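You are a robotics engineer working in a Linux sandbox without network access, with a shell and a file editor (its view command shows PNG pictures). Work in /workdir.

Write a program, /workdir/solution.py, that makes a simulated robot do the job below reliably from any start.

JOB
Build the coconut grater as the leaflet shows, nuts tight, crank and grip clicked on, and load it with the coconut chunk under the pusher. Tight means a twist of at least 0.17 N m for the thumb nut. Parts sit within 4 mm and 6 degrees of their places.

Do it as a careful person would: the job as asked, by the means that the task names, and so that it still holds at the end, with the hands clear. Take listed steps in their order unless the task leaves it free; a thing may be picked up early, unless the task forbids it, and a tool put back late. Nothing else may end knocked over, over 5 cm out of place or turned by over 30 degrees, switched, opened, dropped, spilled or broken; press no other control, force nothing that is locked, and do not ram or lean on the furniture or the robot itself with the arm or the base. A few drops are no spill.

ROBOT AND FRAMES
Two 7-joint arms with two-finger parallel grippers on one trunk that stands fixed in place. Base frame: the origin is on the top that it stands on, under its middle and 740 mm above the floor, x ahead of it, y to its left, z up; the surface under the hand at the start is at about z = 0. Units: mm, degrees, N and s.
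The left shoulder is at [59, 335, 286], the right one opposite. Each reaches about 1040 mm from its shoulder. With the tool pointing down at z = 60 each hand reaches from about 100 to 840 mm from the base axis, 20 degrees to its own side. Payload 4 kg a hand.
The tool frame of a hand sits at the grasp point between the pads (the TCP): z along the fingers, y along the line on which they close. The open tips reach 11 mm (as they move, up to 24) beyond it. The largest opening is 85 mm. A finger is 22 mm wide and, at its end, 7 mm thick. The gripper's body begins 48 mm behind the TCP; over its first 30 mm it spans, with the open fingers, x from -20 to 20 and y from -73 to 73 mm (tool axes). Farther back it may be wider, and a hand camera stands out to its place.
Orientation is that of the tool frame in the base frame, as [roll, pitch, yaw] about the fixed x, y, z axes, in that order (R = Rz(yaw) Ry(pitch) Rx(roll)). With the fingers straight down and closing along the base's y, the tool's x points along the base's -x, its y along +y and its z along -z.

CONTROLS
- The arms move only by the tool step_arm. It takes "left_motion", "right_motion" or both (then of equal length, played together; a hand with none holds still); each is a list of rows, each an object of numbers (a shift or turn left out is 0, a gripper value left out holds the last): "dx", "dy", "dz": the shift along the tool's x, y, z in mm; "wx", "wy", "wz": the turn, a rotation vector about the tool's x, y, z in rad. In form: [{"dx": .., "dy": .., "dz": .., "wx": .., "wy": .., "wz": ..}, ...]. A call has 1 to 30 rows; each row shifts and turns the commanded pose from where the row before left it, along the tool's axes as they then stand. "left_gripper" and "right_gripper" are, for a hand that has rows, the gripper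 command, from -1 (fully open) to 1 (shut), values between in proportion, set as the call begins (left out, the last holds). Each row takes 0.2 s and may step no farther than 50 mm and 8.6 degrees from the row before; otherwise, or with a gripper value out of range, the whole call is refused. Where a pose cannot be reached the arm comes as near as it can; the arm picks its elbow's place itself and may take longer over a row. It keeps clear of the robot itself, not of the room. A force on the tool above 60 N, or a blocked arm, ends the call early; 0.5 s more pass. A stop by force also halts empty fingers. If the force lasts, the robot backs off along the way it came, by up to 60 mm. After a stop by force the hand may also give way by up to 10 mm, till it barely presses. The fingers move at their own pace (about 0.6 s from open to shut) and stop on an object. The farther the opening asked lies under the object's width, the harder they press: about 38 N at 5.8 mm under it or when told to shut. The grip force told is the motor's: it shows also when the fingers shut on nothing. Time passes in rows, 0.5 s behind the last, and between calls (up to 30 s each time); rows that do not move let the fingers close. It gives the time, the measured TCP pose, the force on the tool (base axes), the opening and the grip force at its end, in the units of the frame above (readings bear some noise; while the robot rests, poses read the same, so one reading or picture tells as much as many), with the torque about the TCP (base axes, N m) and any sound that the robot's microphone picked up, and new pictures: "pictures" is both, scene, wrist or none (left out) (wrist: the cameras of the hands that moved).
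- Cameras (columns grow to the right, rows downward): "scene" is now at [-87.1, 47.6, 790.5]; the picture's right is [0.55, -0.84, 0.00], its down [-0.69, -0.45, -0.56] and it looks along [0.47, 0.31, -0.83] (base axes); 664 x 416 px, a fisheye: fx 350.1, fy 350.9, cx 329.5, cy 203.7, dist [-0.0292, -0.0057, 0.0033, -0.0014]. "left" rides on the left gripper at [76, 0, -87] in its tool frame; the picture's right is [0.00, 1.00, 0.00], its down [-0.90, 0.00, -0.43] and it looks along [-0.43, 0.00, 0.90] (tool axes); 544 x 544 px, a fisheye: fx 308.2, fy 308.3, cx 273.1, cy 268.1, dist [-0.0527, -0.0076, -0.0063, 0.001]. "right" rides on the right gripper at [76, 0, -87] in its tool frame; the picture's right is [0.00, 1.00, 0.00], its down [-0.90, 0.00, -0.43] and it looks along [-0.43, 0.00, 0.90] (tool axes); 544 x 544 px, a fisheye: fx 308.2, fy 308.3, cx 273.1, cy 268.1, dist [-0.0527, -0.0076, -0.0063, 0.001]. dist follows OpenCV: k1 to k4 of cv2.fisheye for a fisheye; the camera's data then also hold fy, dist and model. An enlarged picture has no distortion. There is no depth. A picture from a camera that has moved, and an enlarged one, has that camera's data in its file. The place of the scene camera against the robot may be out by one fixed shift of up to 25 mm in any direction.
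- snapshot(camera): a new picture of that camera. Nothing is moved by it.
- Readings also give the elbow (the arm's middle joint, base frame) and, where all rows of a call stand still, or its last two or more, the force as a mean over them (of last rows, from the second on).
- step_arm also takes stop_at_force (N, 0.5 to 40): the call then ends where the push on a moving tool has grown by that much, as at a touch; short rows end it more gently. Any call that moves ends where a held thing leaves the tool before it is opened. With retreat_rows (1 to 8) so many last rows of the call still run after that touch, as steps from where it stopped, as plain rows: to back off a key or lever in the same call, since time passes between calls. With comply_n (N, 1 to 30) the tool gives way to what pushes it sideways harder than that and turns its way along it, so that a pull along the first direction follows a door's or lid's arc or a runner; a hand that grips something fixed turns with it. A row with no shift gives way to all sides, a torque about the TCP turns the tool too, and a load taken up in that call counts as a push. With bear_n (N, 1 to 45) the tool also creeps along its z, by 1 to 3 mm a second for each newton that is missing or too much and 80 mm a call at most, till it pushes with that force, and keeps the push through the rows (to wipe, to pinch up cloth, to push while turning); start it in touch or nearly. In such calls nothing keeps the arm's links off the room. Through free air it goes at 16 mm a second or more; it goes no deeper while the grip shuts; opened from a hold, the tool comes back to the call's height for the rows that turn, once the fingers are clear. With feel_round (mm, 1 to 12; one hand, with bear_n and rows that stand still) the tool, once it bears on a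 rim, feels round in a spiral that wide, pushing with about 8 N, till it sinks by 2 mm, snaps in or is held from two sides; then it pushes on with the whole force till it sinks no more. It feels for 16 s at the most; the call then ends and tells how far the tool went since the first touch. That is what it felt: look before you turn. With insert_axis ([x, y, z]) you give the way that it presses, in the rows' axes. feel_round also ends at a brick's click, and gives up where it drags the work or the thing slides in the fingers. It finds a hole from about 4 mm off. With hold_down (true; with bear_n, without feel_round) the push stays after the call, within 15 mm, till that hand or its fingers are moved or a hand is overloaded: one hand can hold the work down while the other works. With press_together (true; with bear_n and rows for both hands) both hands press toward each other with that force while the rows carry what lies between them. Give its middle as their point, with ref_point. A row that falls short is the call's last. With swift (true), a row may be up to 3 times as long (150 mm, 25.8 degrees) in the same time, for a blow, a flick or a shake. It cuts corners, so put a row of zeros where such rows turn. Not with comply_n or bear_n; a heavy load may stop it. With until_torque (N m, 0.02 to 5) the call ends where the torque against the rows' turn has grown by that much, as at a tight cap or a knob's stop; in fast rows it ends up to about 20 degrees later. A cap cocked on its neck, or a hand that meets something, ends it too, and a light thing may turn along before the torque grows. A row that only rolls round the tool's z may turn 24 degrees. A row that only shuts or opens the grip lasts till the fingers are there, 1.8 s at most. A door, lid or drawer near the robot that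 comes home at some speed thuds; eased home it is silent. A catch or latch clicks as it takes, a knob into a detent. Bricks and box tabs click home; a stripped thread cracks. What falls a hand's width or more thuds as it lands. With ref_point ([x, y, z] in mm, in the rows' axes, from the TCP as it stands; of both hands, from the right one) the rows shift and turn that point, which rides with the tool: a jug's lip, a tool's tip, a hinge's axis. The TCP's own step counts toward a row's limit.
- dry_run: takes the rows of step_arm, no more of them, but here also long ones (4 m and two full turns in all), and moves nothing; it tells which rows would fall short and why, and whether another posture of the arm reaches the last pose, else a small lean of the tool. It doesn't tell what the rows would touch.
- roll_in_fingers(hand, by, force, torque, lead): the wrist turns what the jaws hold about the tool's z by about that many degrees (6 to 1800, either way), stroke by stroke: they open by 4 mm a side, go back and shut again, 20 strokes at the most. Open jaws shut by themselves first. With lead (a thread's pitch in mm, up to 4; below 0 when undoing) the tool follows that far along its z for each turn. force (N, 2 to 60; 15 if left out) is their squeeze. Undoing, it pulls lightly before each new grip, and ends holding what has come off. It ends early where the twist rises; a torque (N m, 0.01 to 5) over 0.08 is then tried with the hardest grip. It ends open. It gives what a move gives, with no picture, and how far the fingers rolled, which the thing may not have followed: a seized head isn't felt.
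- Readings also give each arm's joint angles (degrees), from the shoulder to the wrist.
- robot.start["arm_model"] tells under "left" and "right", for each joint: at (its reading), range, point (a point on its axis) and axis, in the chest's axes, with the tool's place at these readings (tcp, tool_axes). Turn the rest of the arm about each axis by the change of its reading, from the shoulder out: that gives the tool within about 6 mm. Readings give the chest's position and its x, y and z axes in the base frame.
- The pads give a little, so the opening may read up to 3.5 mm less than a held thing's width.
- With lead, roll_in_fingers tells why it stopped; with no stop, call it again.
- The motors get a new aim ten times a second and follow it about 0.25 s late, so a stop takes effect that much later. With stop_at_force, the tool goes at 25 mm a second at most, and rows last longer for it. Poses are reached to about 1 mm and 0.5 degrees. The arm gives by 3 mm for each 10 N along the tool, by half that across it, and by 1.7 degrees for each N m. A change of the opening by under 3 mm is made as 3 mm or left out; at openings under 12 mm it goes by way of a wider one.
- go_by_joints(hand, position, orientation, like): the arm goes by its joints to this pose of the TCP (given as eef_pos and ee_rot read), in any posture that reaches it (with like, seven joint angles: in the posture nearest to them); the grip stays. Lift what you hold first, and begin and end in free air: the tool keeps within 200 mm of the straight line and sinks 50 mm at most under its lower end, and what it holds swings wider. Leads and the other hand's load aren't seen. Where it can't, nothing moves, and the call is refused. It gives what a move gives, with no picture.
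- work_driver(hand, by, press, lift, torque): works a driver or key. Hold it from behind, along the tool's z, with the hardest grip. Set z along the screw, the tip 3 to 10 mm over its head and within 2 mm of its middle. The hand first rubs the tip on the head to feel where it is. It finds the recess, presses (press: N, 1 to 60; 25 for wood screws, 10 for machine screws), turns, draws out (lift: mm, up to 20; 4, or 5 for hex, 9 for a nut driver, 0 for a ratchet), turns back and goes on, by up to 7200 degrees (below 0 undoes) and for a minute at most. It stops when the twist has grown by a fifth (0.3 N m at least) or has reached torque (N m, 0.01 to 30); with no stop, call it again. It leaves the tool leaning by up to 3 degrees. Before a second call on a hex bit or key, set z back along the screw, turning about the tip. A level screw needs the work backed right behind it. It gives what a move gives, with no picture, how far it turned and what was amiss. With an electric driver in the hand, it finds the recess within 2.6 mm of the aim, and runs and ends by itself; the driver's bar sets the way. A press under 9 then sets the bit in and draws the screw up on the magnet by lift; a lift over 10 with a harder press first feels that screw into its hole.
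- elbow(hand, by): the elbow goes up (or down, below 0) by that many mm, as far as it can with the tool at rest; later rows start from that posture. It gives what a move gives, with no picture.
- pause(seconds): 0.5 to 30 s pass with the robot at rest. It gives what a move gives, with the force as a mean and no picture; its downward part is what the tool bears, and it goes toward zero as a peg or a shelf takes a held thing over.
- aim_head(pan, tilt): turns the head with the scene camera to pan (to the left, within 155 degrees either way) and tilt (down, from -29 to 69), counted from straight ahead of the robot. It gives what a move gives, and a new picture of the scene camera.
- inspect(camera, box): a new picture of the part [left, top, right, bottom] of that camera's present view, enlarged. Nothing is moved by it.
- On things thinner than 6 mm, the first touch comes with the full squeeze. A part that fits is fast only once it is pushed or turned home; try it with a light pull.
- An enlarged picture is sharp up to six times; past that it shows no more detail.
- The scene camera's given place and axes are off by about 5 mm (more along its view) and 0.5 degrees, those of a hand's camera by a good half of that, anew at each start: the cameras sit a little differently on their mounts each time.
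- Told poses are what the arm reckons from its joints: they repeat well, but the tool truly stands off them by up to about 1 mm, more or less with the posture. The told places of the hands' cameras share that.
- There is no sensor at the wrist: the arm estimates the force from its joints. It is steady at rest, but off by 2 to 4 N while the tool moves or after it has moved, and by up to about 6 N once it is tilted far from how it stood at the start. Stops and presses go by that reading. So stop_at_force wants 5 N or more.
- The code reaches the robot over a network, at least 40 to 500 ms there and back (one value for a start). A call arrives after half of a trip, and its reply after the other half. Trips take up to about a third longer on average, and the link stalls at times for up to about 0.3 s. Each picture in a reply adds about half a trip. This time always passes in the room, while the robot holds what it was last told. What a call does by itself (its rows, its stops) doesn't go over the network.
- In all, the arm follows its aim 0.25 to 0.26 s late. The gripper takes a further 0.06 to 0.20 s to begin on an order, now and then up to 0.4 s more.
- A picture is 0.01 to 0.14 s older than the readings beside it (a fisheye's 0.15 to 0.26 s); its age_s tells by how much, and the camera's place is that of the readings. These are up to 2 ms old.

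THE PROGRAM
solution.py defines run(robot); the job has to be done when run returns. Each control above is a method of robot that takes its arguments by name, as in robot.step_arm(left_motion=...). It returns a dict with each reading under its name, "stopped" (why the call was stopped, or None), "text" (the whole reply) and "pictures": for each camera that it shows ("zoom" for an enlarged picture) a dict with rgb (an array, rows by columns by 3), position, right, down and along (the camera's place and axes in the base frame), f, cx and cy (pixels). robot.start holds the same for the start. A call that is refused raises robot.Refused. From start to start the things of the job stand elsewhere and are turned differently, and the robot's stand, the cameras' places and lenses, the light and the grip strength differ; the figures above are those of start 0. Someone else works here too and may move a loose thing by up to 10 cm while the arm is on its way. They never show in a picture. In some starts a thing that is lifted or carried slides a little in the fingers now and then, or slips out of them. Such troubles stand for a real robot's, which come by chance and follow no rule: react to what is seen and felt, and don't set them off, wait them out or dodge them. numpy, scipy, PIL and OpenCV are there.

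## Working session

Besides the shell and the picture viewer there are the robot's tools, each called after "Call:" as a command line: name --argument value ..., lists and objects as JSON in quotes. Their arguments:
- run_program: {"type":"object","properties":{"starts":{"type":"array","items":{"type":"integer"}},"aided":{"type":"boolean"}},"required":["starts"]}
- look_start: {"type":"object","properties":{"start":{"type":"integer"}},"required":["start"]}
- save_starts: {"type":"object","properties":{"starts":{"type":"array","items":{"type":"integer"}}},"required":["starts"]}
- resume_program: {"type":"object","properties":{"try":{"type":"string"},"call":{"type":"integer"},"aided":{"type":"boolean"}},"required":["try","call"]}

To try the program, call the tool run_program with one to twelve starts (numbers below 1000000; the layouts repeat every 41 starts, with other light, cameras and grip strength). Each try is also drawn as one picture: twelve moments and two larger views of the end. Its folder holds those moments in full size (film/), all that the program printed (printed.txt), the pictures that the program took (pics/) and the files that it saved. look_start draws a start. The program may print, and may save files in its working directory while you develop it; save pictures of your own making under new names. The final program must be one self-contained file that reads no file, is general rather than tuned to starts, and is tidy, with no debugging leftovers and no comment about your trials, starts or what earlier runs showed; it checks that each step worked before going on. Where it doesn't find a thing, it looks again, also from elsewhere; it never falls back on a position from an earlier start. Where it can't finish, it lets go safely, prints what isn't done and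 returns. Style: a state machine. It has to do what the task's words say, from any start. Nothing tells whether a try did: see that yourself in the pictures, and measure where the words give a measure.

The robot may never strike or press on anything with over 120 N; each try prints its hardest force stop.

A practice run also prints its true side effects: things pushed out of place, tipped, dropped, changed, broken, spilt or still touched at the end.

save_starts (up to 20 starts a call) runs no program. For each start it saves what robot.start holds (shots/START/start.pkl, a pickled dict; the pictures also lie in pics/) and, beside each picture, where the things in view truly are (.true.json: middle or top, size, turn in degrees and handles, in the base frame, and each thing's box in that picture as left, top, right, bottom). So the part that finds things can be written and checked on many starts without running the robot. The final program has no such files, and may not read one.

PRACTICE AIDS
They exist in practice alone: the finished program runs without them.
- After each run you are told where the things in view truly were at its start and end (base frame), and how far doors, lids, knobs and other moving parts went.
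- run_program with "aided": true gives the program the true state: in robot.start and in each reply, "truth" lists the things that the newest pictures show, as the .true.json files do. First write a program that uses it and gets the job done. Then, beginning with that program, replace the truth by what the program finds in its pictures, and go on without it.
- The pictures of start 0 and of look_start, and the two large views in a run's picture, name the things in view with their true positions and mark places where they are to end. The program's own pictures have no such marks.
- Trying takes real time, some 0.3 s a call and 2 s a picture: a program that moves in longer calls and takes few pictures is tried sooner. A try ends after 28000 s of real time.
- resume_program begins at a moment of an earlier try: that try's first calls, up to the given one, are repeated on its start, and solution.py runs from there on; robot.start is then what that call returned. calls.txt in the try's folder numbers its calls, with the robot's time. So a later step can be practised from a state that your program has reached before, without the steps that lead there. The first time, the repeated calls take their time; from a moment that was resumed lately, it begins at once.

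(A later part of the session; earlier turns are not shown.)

View /workdir/pics/b.jpg

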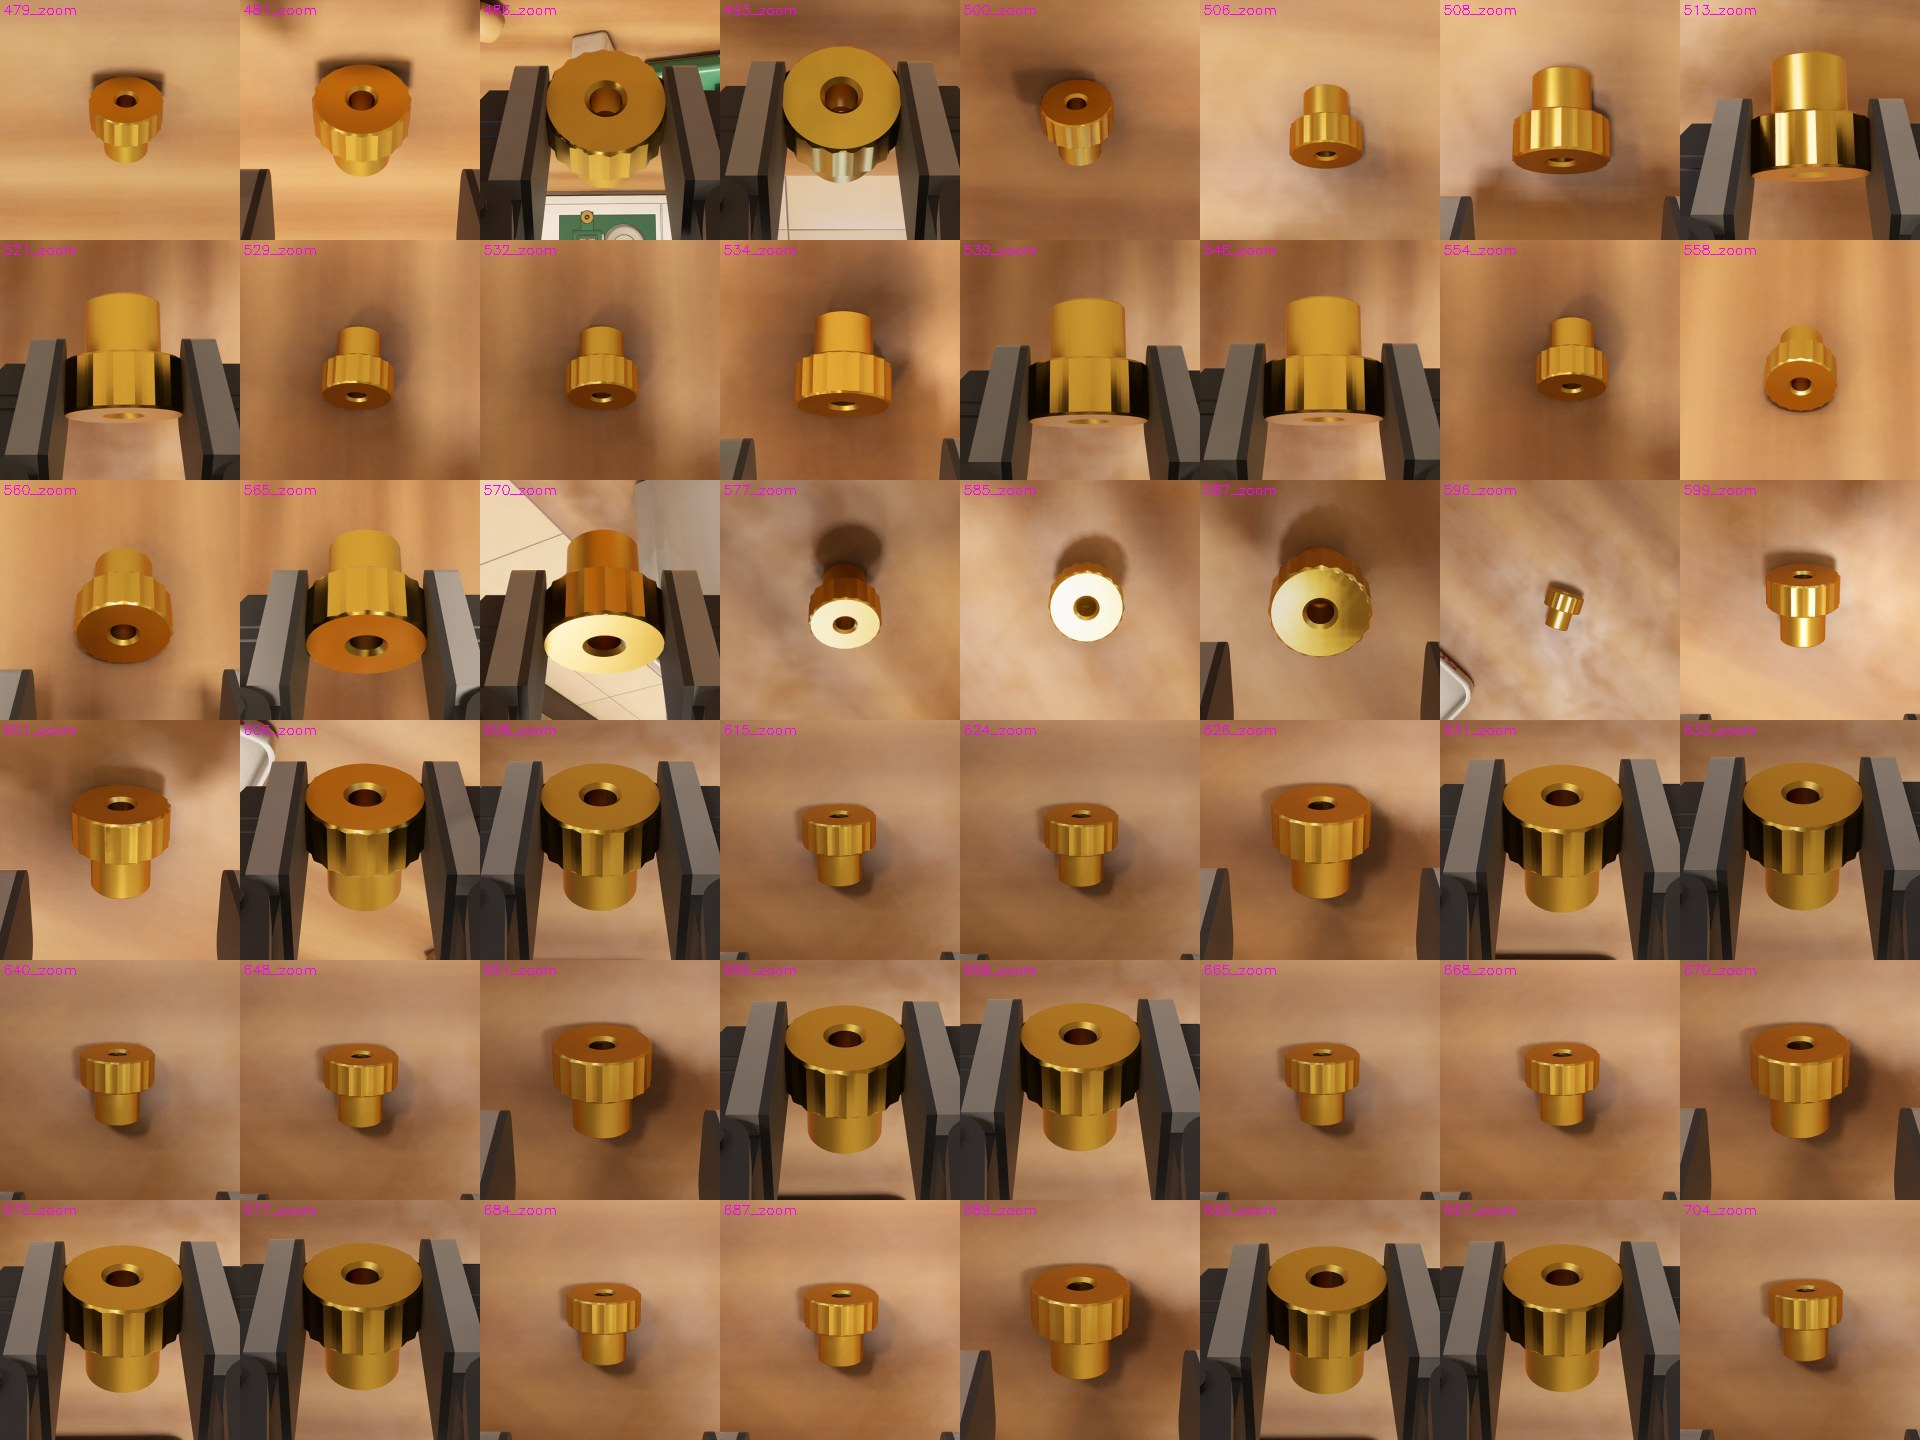

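View /workdir/pics/a.jpg

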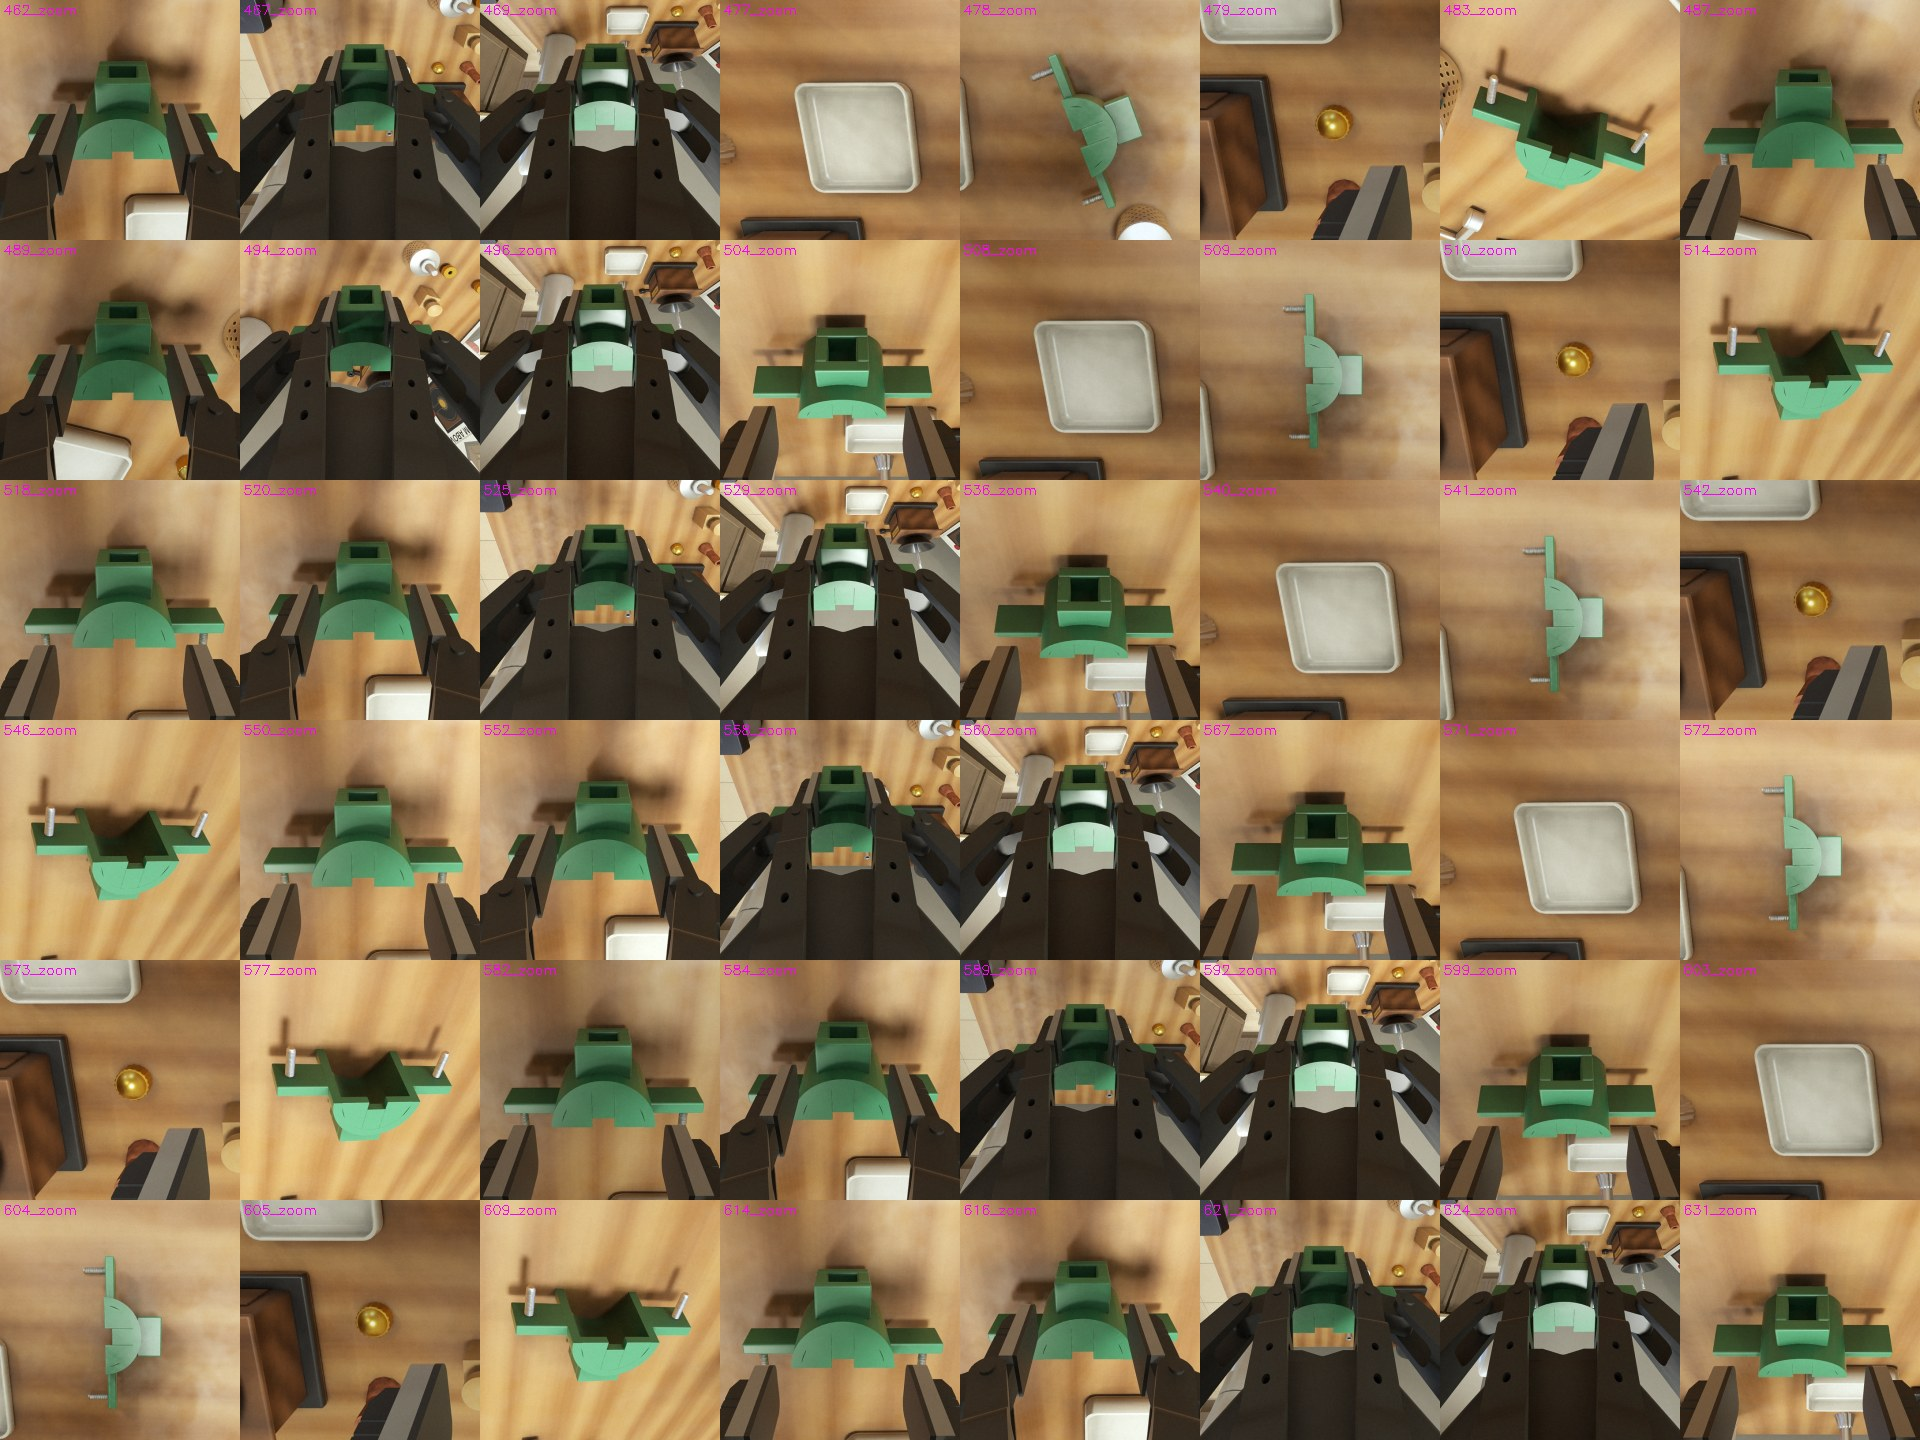

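```bash
cd /workdir && wc -l src/*.py && cat src/i_choice.py
```

```text
    97 src/a_geom.py
   154 src/b_shapes.py
   296 src/c_parts.py
   206 src/d_view.py
   154 src/e_room.py
   188 src/f_arm.py
   234 src/g_plan.py
   276 src/h2_survey.py
   259 src/h_scene.py
   430 src/i_choice.py
   223 src/j_body.py
   707 src/k_job.py
  3224 total
# ----------------------------------------------------------------------------
# Choosing which hand takes a part how, and whether it is set down on the way.
# ----------------------------------------------------------------------------

LOOK = shift(0, 0, -105)
HOVER = shift(-20, 0, -65)
LEAD_IN = 9.0
STROKE = 30.0
NUDGE = 60.0
SHUT = Grasp(np.eye(4), 0.0, 0.0, 0.0)
PAD_CORNERS = Shape(pads(24)).corners
CHUTE_GRASPS = grasps((0, 0, 62), -Z, Y, 41.5, 14, (-30, -45, -15), spare=20, best_tilt=-30)
CRANK_PIN_GRASPS = grasps((0, 0, 16.5), -Y, X, 7.5, 8.5, (15, 30, 45), spare=20, best_tilt=30, side_cost=1.5)

CRAMPED = 12.0
SET_DOWN_PRICE = 6.0
FAILURE_PRICE = 4.0
NUDGE_PRICE = 6.0
TUMBLE_PRICE = 60.0


@dataclass
class Plan:
    """A hand, its grasp, which of the part's like sides it is used on, the tool's path and the postures at its ends.

    spot: the pose in which the part is to be set down. helper: the plan for the other hand to steady the grater.
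    """
    arm: Arm
    grasp: Grasp
    turned: np.ndarray
    path: np.ndarray
    first: np.ndarray
    last: np.ndarray
    price: float
    spot: np.ndarray = None
    helper: 'Plan' = None


class Ways:
    """Paths of the tool, each for one of the grasps, one of the part's like sides and one of its places."""

    def __init__(self, grasps, paths, grasp=0, turned=np.eye(4), place=0, prices=None):
        self.grasps, self.paths, self.prices = grasps, paths, prices
        self.grasp, self.place = np.broadcast_to(grasp, len(paths)), np.broadcast_to(place, len(paths))
        self.turned = np.broadcast_to(turned, (len(paths), 4, 4))

    def priced(self, part, carrying, around, built, spare=(0, -6)):
        """Prices the paths by the room that they leave the hand, and its load between the keys carrying.

        spare: the least room that the hand and the load must keep from the things around.
        """
        self.prices = np.full(len(self.paths), np.inf)
        for k in np.unique(self.grasp):
            grasp, live = self.grasps[k], np.flatnonzero(self.grasp == k)
            hand, load = hand_spheres(grasp.opening), cover(part.kind.solids, inverse(grasp.tool))
            live = live[above_table(self.paths[live], np.concatenate([hand, hand_spheres(grasp.width)])) > 0.3]
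            self.prices[live] = grasp.cost / 2
            for spheres, keys, solids, least, wanted in ((hand, slice(None), around, spare[0], 20),
                                                         (hand, slice(None), built, 0, 5),
                                                         (load, carrying, around, spare[1], 10)):
                live = live[np.isfinite(self.prices[live])]
                if len(live):
                    room = room_for(self.paths[live, keys], spheres, solids)
                    self.prices[live] += 2 * crowding(room - least, wanted - least)
        return self


class Options:
    """The postures in which an arm can follow ways."""

    def __init__(self, arm, ways, solids, helper=None):
        found = postures(arm, ways.paths, ways.prices, solids, 5000)
        self.arm, self.ways, self.helper = arm, ways, helper
        self.path, self.first, self.last, self.price = found.path, found.first, found.last, found.price
        self.place, self.grasp = ways.place[self.path], ways.grasp[self.path]

    def cheapest(self, places=1):
        """The least price for each place and grasp."""
        table = np.full((places, len(self.ways.grasps)), np.inf)
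        np.minimum.at(table, (self.place, self.grasp), self.price)
        return table

    def plans(self, onward=0.0, spots=None):
        """The best few plans from where the arm is, at most two for a path."""
        totals = self.price + onward + effort(self.arm.joints[None], self.first)[0]
        chosen = []
        for k in np.argsort(totals)[:200]:
            if np.isfinite(totals[k]) and len(chosen) < 8 and (self.path[chosen] == self.path[k]).sum() < 2:
                chosen.append(k)
        return [Plan(self.arm, self.ways.grasps[self.grasp[k]], self.ways.turned[self.path[k]], self.ways.paths[self.path[k]],
                     self.first[k], self.last[k], totals[k], None if spots is None else spots[self.place[k]], self.helper)
                for k in chosen]


def lifted(tool):
    return moved(tool, max(70, 210 - tool[2, 3]) * Z)


def exits(scene, part):
    """Shifts that free a part which is stuck on the way to its seat, or lies under the grater; none if it may go straight up."""
    if part.host is None or not part.host.fitted:
        return []
    off = part.pose[:3, 3] - part.target[:3, 3]
    if np.linalg.norm(np.cross(off, part.inward)) < 6 and np.linalg.norm(off) < part.travel + 3:
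        return [-part.inward * (part.travel + LEAD_IN)]
    shifts = np.array([200 * Z] + [90 * level(way) + rise * Z for rise in (65, 25) for way in range(0, 360, 45)])
    paths = np.array([(moved(part.pose, 10 * s / s[2] * min(s[2] / 50, 1)), moved(part.pose, s)) for s in shifts])
    room = np.minimum(room_for(paths, cover(part.kind.solids, np.eye(4)), scene.built(part) + scene.around(part)), 4)
    ranks = np.argsort(-room, kind='stable')[:5]
    return [] if room[0] > room.max() - 1 else list(shifts[ranks[room[ranks] > room.max() - 2]])


def table_ways(scene, part, grasps, places=None):
    """Paths that take the part from where it lies, or from other places; backward, they put it there."""
    turns, shifts = np.array(part.kind.symmetries), exits(scene, part) if places is None else []
    turned = turns[:, None] @ np.array([g.settling if places is None else np.eye(4) for g in grasps])
    tools = (part.pose[None] if places is None else places)[:, None, None] @ turned @ np.array([g.tool for g in grasps])
    upright = (tools[..., 2, 2] < -0.25) & (np.abs(tools[..., 2, 1]) < 0.45)
    place, side, grasp, way = np.nonzero(upright[..., None].repeat(len(shifts) or 1, -1))
    paths = [(T @ LOOK, T, moved(T, shifts[k]) if shifts else lifted(T)) for T, k in zip(tools[place, side, grasp], way)]
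    ways = Ways(grasps, np.reshape(paths, (-1, 3, 4, 4)), grasp, turned[side, grasp], place)
    around, load = scene.around(part), cover(part.kind.solids, part.pose)
    overlap = min(around.clearance(load[None, :, :3], load[:, 3])[0], 0) if places is None else 0
    return ways.priced(part, slice(1, 3), around, scene.built(part), (0, overlap - 6))


def tumble_ways(scene, part, grasp, cell):
    """Paths that let the part go just over the table, so far tilted that it falls on another side; and its poses there."""
    tools = np.array([pose(cell) @ turn(Z, yaw) @ turn(level(way), tilt) @ turn(Y, 180)
                      for yaw in range(0, 360, 45) for way in range(0, 360, 45) for tilt in (40, 52, 64)])
    lowest = (part.corners(inverse(grasp.tool)) @ tools[:, 2, :3].T).min(0)
    tools[:, 2, 3] += np.maximum(3 - lowest, 4 - above_table(tools[:, None], hand_spheres(grasp.opening)))
    spots = tools @ inverse(grasp.tool)
    ways = Ways([grasp], np.array([(lifted(T), T, T @ LOOK) for T in tools]), place=np.arange(len(tools)))
    ways.priced(part, slice(0, 2), scene.around(part), scene.built(part))
    ways.prices += (tools[:, 2, 3] + lowest) / 3 + 25 * spots[:, 2, :3] @ part.pose[2, :3]
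    return ways, spots


def nudge_ways(scene, part):
    """Paths on which the shut fingers come down beside the part and push it toward where there is more room."""
    hand, solids, corners = hand_spheres(0), scene.around(part) + scene.built(part), part.corners()
    load, (bottom, top) = cover(part.kind.solids, part.pose), np.percentile(corners[:, 2], (0, 100))
    tools = np.array([turn(level(way), tilt) @ turn(Z, roll) @ turn(Y, 180) @ shift(0, 0, 4 - tip_reach(0))
                      for way, tilt in [(0, 0)] + [(way, tilt) for way in range(0, 360, 30) for tilt in (22, 42, 60)]
                      for roll in range(0, 360, 30)])
    lowest = max(bottom, 0) + 1.5 - above_table(tools[:, None], hand)

    def merit(spot):
        room = solids.clearance((spot + np.array([0, 60, 150])[:, None] * Z)[None], np.zeros(3), 120)[0]
        return room - 0.25 * np.linalg.norm(spot[:2] - (340, 0)) - 1.5 * max(170 - spot[0], 0)

    paths, prices = [], []
    for way in map(level, range(0, 360, 30)):
        gain = merit(part.middle + NUDGE * way) - merit(part.middle)
        here, along = room_for(np.array([(np.eye(4), pose(reach * way)) for reach in (0, NUDGE)]), load, solids)
        for z in np.arange(top - 12, bottom - 18, -30) if gain > -5 and along > min(here, 0) - 3 else ():
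            start = part.middle + way * (((corners[corners[:, 2] > z - 20] - part.middle) @ way).min() - 14)
            for T in (moved(T, (*start[:2], max(z, least))) for T, least in zip(tools, lowest) if least < top - 5):
                paths.append((T @ LOOK, T, moved(T, (NUDGE + 8) * way), moved(T, NUDGE * way) @ LOOK))
                prices.append((NUDGE - gain) / 8 + max(z, 0) / 15)
    paths, prices, body = np.reshape(paths, (-1, 4, 4, 4)), np.array(prices), scene.solids(lambda p: p is part)
    for keys, things, wanted in (([1, 1], solids, 12), ([0, 1], body, 4), ([0, 1, 2, 3], solids, 12)):
        live = np.isfinite(prices)
        if live.any():
            prices[live] += crowding(room_for(paths[live][:, keys], hand, things), wanted)
    return Ways([SHUT], paths, prices=prices)


def fit_path(part, home):
    """The tool's poses for a fitting: hovering, about to enter, letting go, drawn back."""
    before = moved(home, -part.inward * (part.travel + LEAD_IN))
    if part.fastening == 'drops':
        mouth = apply(part.host.pose, part.host.kind.shape.high * Z)[2]
        home = moved(home, max(mouth + 3 - apply(home, PAD_CORNERS)[:, 2].min(), part.halt) * Z)
    hover = before @ HOVER
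    return moved(hover, -part.inward * max((hover - before)[:3, 3] @ part.inward, 0)), before, home, home @ LOOK


def fit_ways(scene, part, grasps, beside):
    turns = np.array(part.turns or part.kind.symmetries)
    homes = part.target @ turns[:, None] @ np.array([g.tool for g in grasps])
    side, grasp = np.nonzero((homes[..., 2, 2] < 0.1) & [g.fitting for g in grasps])
    paths = np.reshape([fit_path(part, home) for home in homes[side, grasp]], (-1, 4, 4, 4))
    ways = Ways(grasps, paths, grasp, turns[side])
    ways.priced(part, slice(0, 3), scene.around(part) + beside, scene.built(part), (4, 4))
    if part.fastening == 'screws':
        ways.paths = np.concatenate([paths, paths[:, 2:3] @ turn(Z, STROKE), paths[:, 2:3] @ turn(Z, -STROKE)], 1)
    return ways


def steady_plans(scene, part, arm):
    """Ways to hold the grater by its chute, leaning away from the crank."""
    hood = scene.hood
    paths = np.array([(hood.ideal @ g.tool @ LOOK, hood.ideal @ g.tool) for g in CHUTE_GRASPS])
    ways = Ways(CHUTE_GRASPS, paths, np.arange(len(paths)))
    ways.priced(hood, slice(0, 2), scene.around(part), Solids())
    return Options(arm, ways, scene.around(part) + scene.built(part)).plans()


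def handle_arc(grip):
    """How far the crank's handle is from where it hangs, at steps on its way there."""
    crank = grip.host
    places = [(crank.pose @ turn(Z, -angle) @ grip.seat)[:3, 3] for angle in np.linspace(0, crank.swung, 7)]
    return np.array(places) - places[-1]


def swing_ways(scene, beside):
    """Paths that take the crank by its handle and lead it round, the hand not turning, till it hangs."""
    grip, crank = scene.grip, scene.grip.host
    grasps = [g for g in grip.kind.grasps if g.fitting] if grip.fitted else CRANK_PIN_GRASPS
    turns = np.array(grip.kind.symmetries)
    tools = grip.ideal @ turns[:, None] @ np.array([g.tool for g in grasps])
    side, grasp = np.nonzero(tools[..., 2, 2] < 0.1)
    arcs = [[moved(T, offset) for offset in handle_arc(grip)] for T in tools[side, grasp]]
    paths = np.array([(arc[0] @ LOOK, *arc[::2], arc[-1] @ LOOK) for arc in arcs])
    ways = Ways(grasps, paths, grasp, turns[side])
    built = scene.built(crank).add(crank.pose, crank.kind.solids[:1])
    return ways.priced(grip, slice(1, 5), scene.around() + beside, built, (4, 0))


def poke_path(chunk, turned):
    """The tool's poses with the camera over the chute, with the shut fingers over it, and with them on the chunk."""
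    tool = chunk.target @ turned @ shift(0, 0, chunk.kind.shape.high[2] + tip_reach(0)) @ turn(Y, 180)
    return tool @ shift(-70, 0, -50), tool @ shift(0, 0, -42), tool


def free_places(scene, part):
    """Poses in which the part could lie on free patches of the table."""
    cells = GRID[::6, ::6][(scene.area & (GRID[..., 0] > 60))[::6, ::6]]
    solids = scene.around(part) + scene.workspace() + Solids(balls=[np.append(scene.due.middle, 90)] * (part is not scene.due))
    room = solids.clearance(cells[:, None] + np.array([10, 60, 150])[:, None] * Z, np.zeros(3), 200) - part.kind.shape.radius
    merit = np.where(room > 10, np.minimum(room, 85) - 0.06 * np.linalg.norm(cells - (340, 0, 0), axis=1), -np.inf)
    places = []
    for _ in range(3):
        if np.isfinite(merit.max()):
            cell = cells[merit.argmax()]
            merit[np.linalg.norm(cells - cell, axis=1) < 160] = -np.inf
            for rest in part.kind.rests:
                period = 360 / len(part.kind.symmetries) if abs(rest[2, 2]) > 0.99 else 360
                places += [pose(cell) @ turn(Z, yaw) @ rest for yaw in np.arange(0, period, 45)]
    return np.reshape(places, (-1, 4, 4))


class Planner:
    """Finds the ways to handle one part."""

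    def __init__(self, scene, part, arms):
        self.scene, self.part, self.arms = scene, part, arms
        self.due = part is scene.due
        self.later = scene.ahead(part)

    def other(self, arm):
        return self.arms[arm is self.arms[0]]

    def options(self, arm, ways):
        other = self.other(arm)
        return Options(arm, ways, self.scene.around(self.part) + self.scene.built(self.part) + arm_solids(other, other.rest))

    def at_grater(self, scene, arm, make_ways, steadied):
        """The options for work on the grater, on ways made to pass the other hand, which steadies it if that is asked."""
        part, other = scene.parts[self.scene.parts.index(self.part)], self.other(arm)
        helpers = steady_plans(scene, part, other)[::2] if steadied else [None]
        tried = []
        for helper in helpers or [None]:
            beside = arm_solids(other, other.rest, *((helper.first, helper.last) if helper else ()))
            ways = make_ways(beside)
            ways.prices += helper.price / 2 if helper else 0.0 if helpers else np.inf
            tried.append(Options(arm, ways, scene.around(part) + scene.built(part) + beside, helper))
            if tried[-1].cheapest().min() < CRAMPED / 2:
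                break
        return min(tried, key=lambda options: options.cheapest().min())

    def fittings(self, arm, grasps):
        """The options for fitting the part when it is due."""
        part = self.later.parts[self.scene.parts.index(self.part)]
        return self.at_grater(self.later, arm, partial(fit_ways, self.later, part, grasps), part.fastening == 'clicks')

    def swing_plans(self):
        """Ways to lead the crank round, the best first."""
        plans = [plan for arm in self.arms for plan in self.at_grater(self.scene, arm, partial(swing_ways, self.scene), True).plans()]
        return sorted(plans, key=lambda plan: plan.price + plan.arm.resting)

    def poke_plans(self):
        """Ways to reach down the chute to the chunk, the best first."""
        turns = np.array(self.part.kind.symmetries)
        ways = Ways([SHUT], np.array([poke_path(self.part, turned) for turned in turns]), turned=turns)
        ways.priced(self.part, slice(1, 3), self.scene.around(), Solids())
        plans = [plan for arm in self.arms for plan in self.options(arm, ways).plans()]
        return sorted(plans, key=lambda plan: plan.price + plan.arm.resting)

    def penalties(self, arm, grasps):
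        """For each grasp, a price for the times that it has failed with this arm."""
        return np.array([FAILURE_PRICE * sum(side == arm.side and g is grasp for side, g in self.part.failures) for grasp in grasps])

    def stops(self):
        """Poses to set the part down in, the price of going on from each, and the prices of each arm and grasp there."""
        grasps, places = self.part.kind.grasps, free_places(self.scene, self.part)
        ways = table_ways(self.scene, self.part, grasps, places)
        there = np.array([self.options(arm, ways).cheapest(len(places)) for arm in self.arms])
        fitting = np.array([self.fittings(arm, grasps).cheapest() + self.penalties(arm, grasps) for arm in self.arms])
        fitting = fitting if self.due else np.minimum(fitting, 40)
        onward = SET_DOWN_PRICE + (there + fitting).min((0, 2))
        again = (there + onward[:, None]).min(1, keepdims=True, initial=np.inf)
        return places, SET_DOWN_PRICE + (there + np.minimum(fitting, again)).min((0, 2)), there

    def fetchings(self, grasps):
        """For each arm, the options for taking the part from where it lies."""
        ways = table_ways(self.scene, self.part, grasps)
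        return [self.options(arm, ways) for arm in self.arms]

    def fetch_price(self):
        return min(options.cheapest().min() for options in self.fetchings(self.part.kind.grasps))

    def fetch_plans(self):
        """Ways to fetch the part from which the job can go on, the best first."""
        kind = self.part.kind
        fetchings, plans = self.fetchings(kind.grasps), []
        for fetch in fetchings:
            fetch.price += self.penalties(fetch.arm, kind.grasps)[fetch.grasp] + (0.0 if self.other(fetch.arm).resting else 0.7)
            if self.part is self.scene.base:
                plans += fetch.plans()
            elif self.due and len(fetch.path):
                fitting, onward = self.fittings(fetch.arm, kind.grasps), np.full(len(fetch.path), np.inf)
                for k in np.intersect1d(fetch.grasp, fitting.grasp):
                    a, b = fetch.grasp == k, fitting.grasp == k
                    onward[a] = (effort(fetch.last[a], fitting.first[b]) + fitting.price[b]).min(1)
                plans += fetch.plans(onward)
        cramped = all(plan.price > CRAMPED for plan in plans)
        if cramped and not self.part.fitted and any(len(fetch.path) for fetch in fetchings):
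            _, onward, there = self.stops()
            for fetch, prices in zip(fetchings, there):
                plans += fetch.plans((prices + onward[:, None]).min(0, initial=np.inf)[fetch.grasp])
                if self.due and self.part.upset and np.isfinite(onward).any():
                    plans += fetch.plans(TUMBLE_PRICE - 20 * fetch.ways.paths[fetch.path, 1, 2, 2])
        return sorted(plans, key=lambda plan: plan.price)

    def rescue_plans(self):
        """Ways to get a cornered part into the open, by a rough grasp or a nudge, if it could be fitted from there."""
        if self.part.moves > 8 or not np.isfinite(self.stops()[1]).any():
            return []
        grasps, nudges = self.part.kind.rough_grasps, nudge_ways(self.scene, self.part)
        plans = [plan for fetch in self.fetchings(grasps) for plan in fetch.plans(self.penalties(fetch.arm, grasps)[fetch.grasp])]
        plans += [plan for arm in self.arms for plan in self.options(arm, nudges).plans(NUDGE_PRICE + self.penalties(arm, [SHUT]))]
        return sorted(plans, key=lambda plan: plan.price)

    def carry_plans(self, arm, grasp):
        """Ways to fit or set down the part that the arm holds, the best first."""
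        plans = self.fittings(arm, [grasp]).plans() if self.due and grasp.fitting else []
        if not plans or plans[0].price > CRAMPED / 2 + SET_DOWN_PRICE:
            places, onward, _ = self.stops()
            for fall in (0, 7, 15):
                ways = table_ways(self.scene, self.part, [grasp], shift(0, 0, fall) @ places)
                ways.paths = ways.paths[:, ::-1]
                putting = self.options(arm, ways)
                plans += putting.plans(np.minimum(onward, 2 * TUMBLE_PRICE)[putting.place], places)
                if plans:
                    break
            if len(places) and self.part.upset and all(plan.price > TUMBLE_PRICE for plan in plans):
                ways, spots = tumble_ways(self.scene, self.part, grasp, places[0, :3, 3] * (1, 1, 0))
                plans += self.options(arm, ways).plans(TUMBLE_PRICE, spots)
        return sorted(plans, key=lambda plan: plan.price)


def building_price(scene, arms, base):
    """The price of the hardest sideways fitting with the base at that pose, were no loose part in the way."""
    scene = scene.ahead(scene.base)
    scene.move(scene.base, base)
    for part in scene.parts[1:]:
        part.pose = None
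    worst = 0.0
    for part in scene.parts[:0:-1]:
        if abs((part.host.ideal[:3, :3] @ part.way)[2]) < 0.5 and np.isfinite(worst):
            planner = Planner(scene, part, arms)
            worst = max(worst, min(planner.fittings(arm, part.kind.grasps).cheapest().min() for arm in arms))
    return worst


def better_base(scene, arms, origin):
    """A pose close to its origin for the base, if the grater could hardly be built were it only a little off where it stands."""
    base = scene.base
    best, least = None, max(building_price(scene, arms, moved(base.pose, 6 * way)) for way in (X, -Y)) - SET_DOWN_PRICE
    if least < CRAMPED - SET_DOWN_PRICE:
        return None
    poses = np.array([moved(origin @ turn(Z, yaw), reach * level(way)) for yaw in (0, 12, -12, 24, -24)
                      for reach, way in [(0, 0)] + [(r, w) for r in (20, 40) for w in range(0, 360, 45)]])
    fixed = scene.furniture + scene.clutter
    sides = np.array([(40, -140, 40, 0), (200, 0, 80, 0), (230, 0, 200, 0)])
    room = sum(fixed.clearance(placed(point[None], poses), np.zeros(1), 90) for point in sides)
    paths = np.stack([np.tile(base.pose, (len(poses), 1, 1)), poses], 1)
    plate = cover(base.kind.solids[:1], np.eye(4))
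    room -= np.where(room_for(paths, plate, fixed) > 2, 0, np.inf) + 25 * (room_for(paths, plate, scene.around()) < 2)
    for T in poses[np.argsort(-room)[:8]]:
        price = building_price(scene, arms, T)
        if price < least:
            best, least = T, price
    return best


def in_the_way(scene, goal):
    """The loose parts that the base would run into on its way to that pose."""
    path, plate = np.array([[scene.base.pose, goal]]), cover(scene.base.kind.solids[:1], np.eye(4))
    return [part for part in scene.parts if not part.fitted and room_for(path, plate, scene.solids(lambda p: p is part))[0] < 2]


def cornered(scene, part, arms):
    """Tells whether the grater, as it grows, will shut in a part that is still easy to take."""
    later = scene.ahead(part)
    then = Planner(later, later.parts[scene.parts.index(part)], arms).fetch_price()
    part.checked = then < CRAMPED or part.moves >= 2
    return not part.checked and Planner(scene, part, arms).fetch_price() + SET_DOWN_PRICE < then


def neighbours(scene, part):
    """The loose parts that stand near a part or its seat, the nearest first."""
    def distance(other):
        return min(np.linalg.norm((other.middle - point)[:2]) for point in (part.middle, part.target[:3, 3] - 60 * part.inward))

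    return sorted((p for p in scene.parts if not p.fitted and p is not part and p.moves < 3 and distance(p) < 200), key=distance)


def blockers(scene, part, arms):
    """The neighbours whose removal alone makes way for a part."""
    for other in neighbours(scene, part):
        without = scene.ahead(part)
        without.parts[scene.parts.index(other)].pose = None
        if Planner(without, without.due, arms).fetch_plans():
            yield other
```

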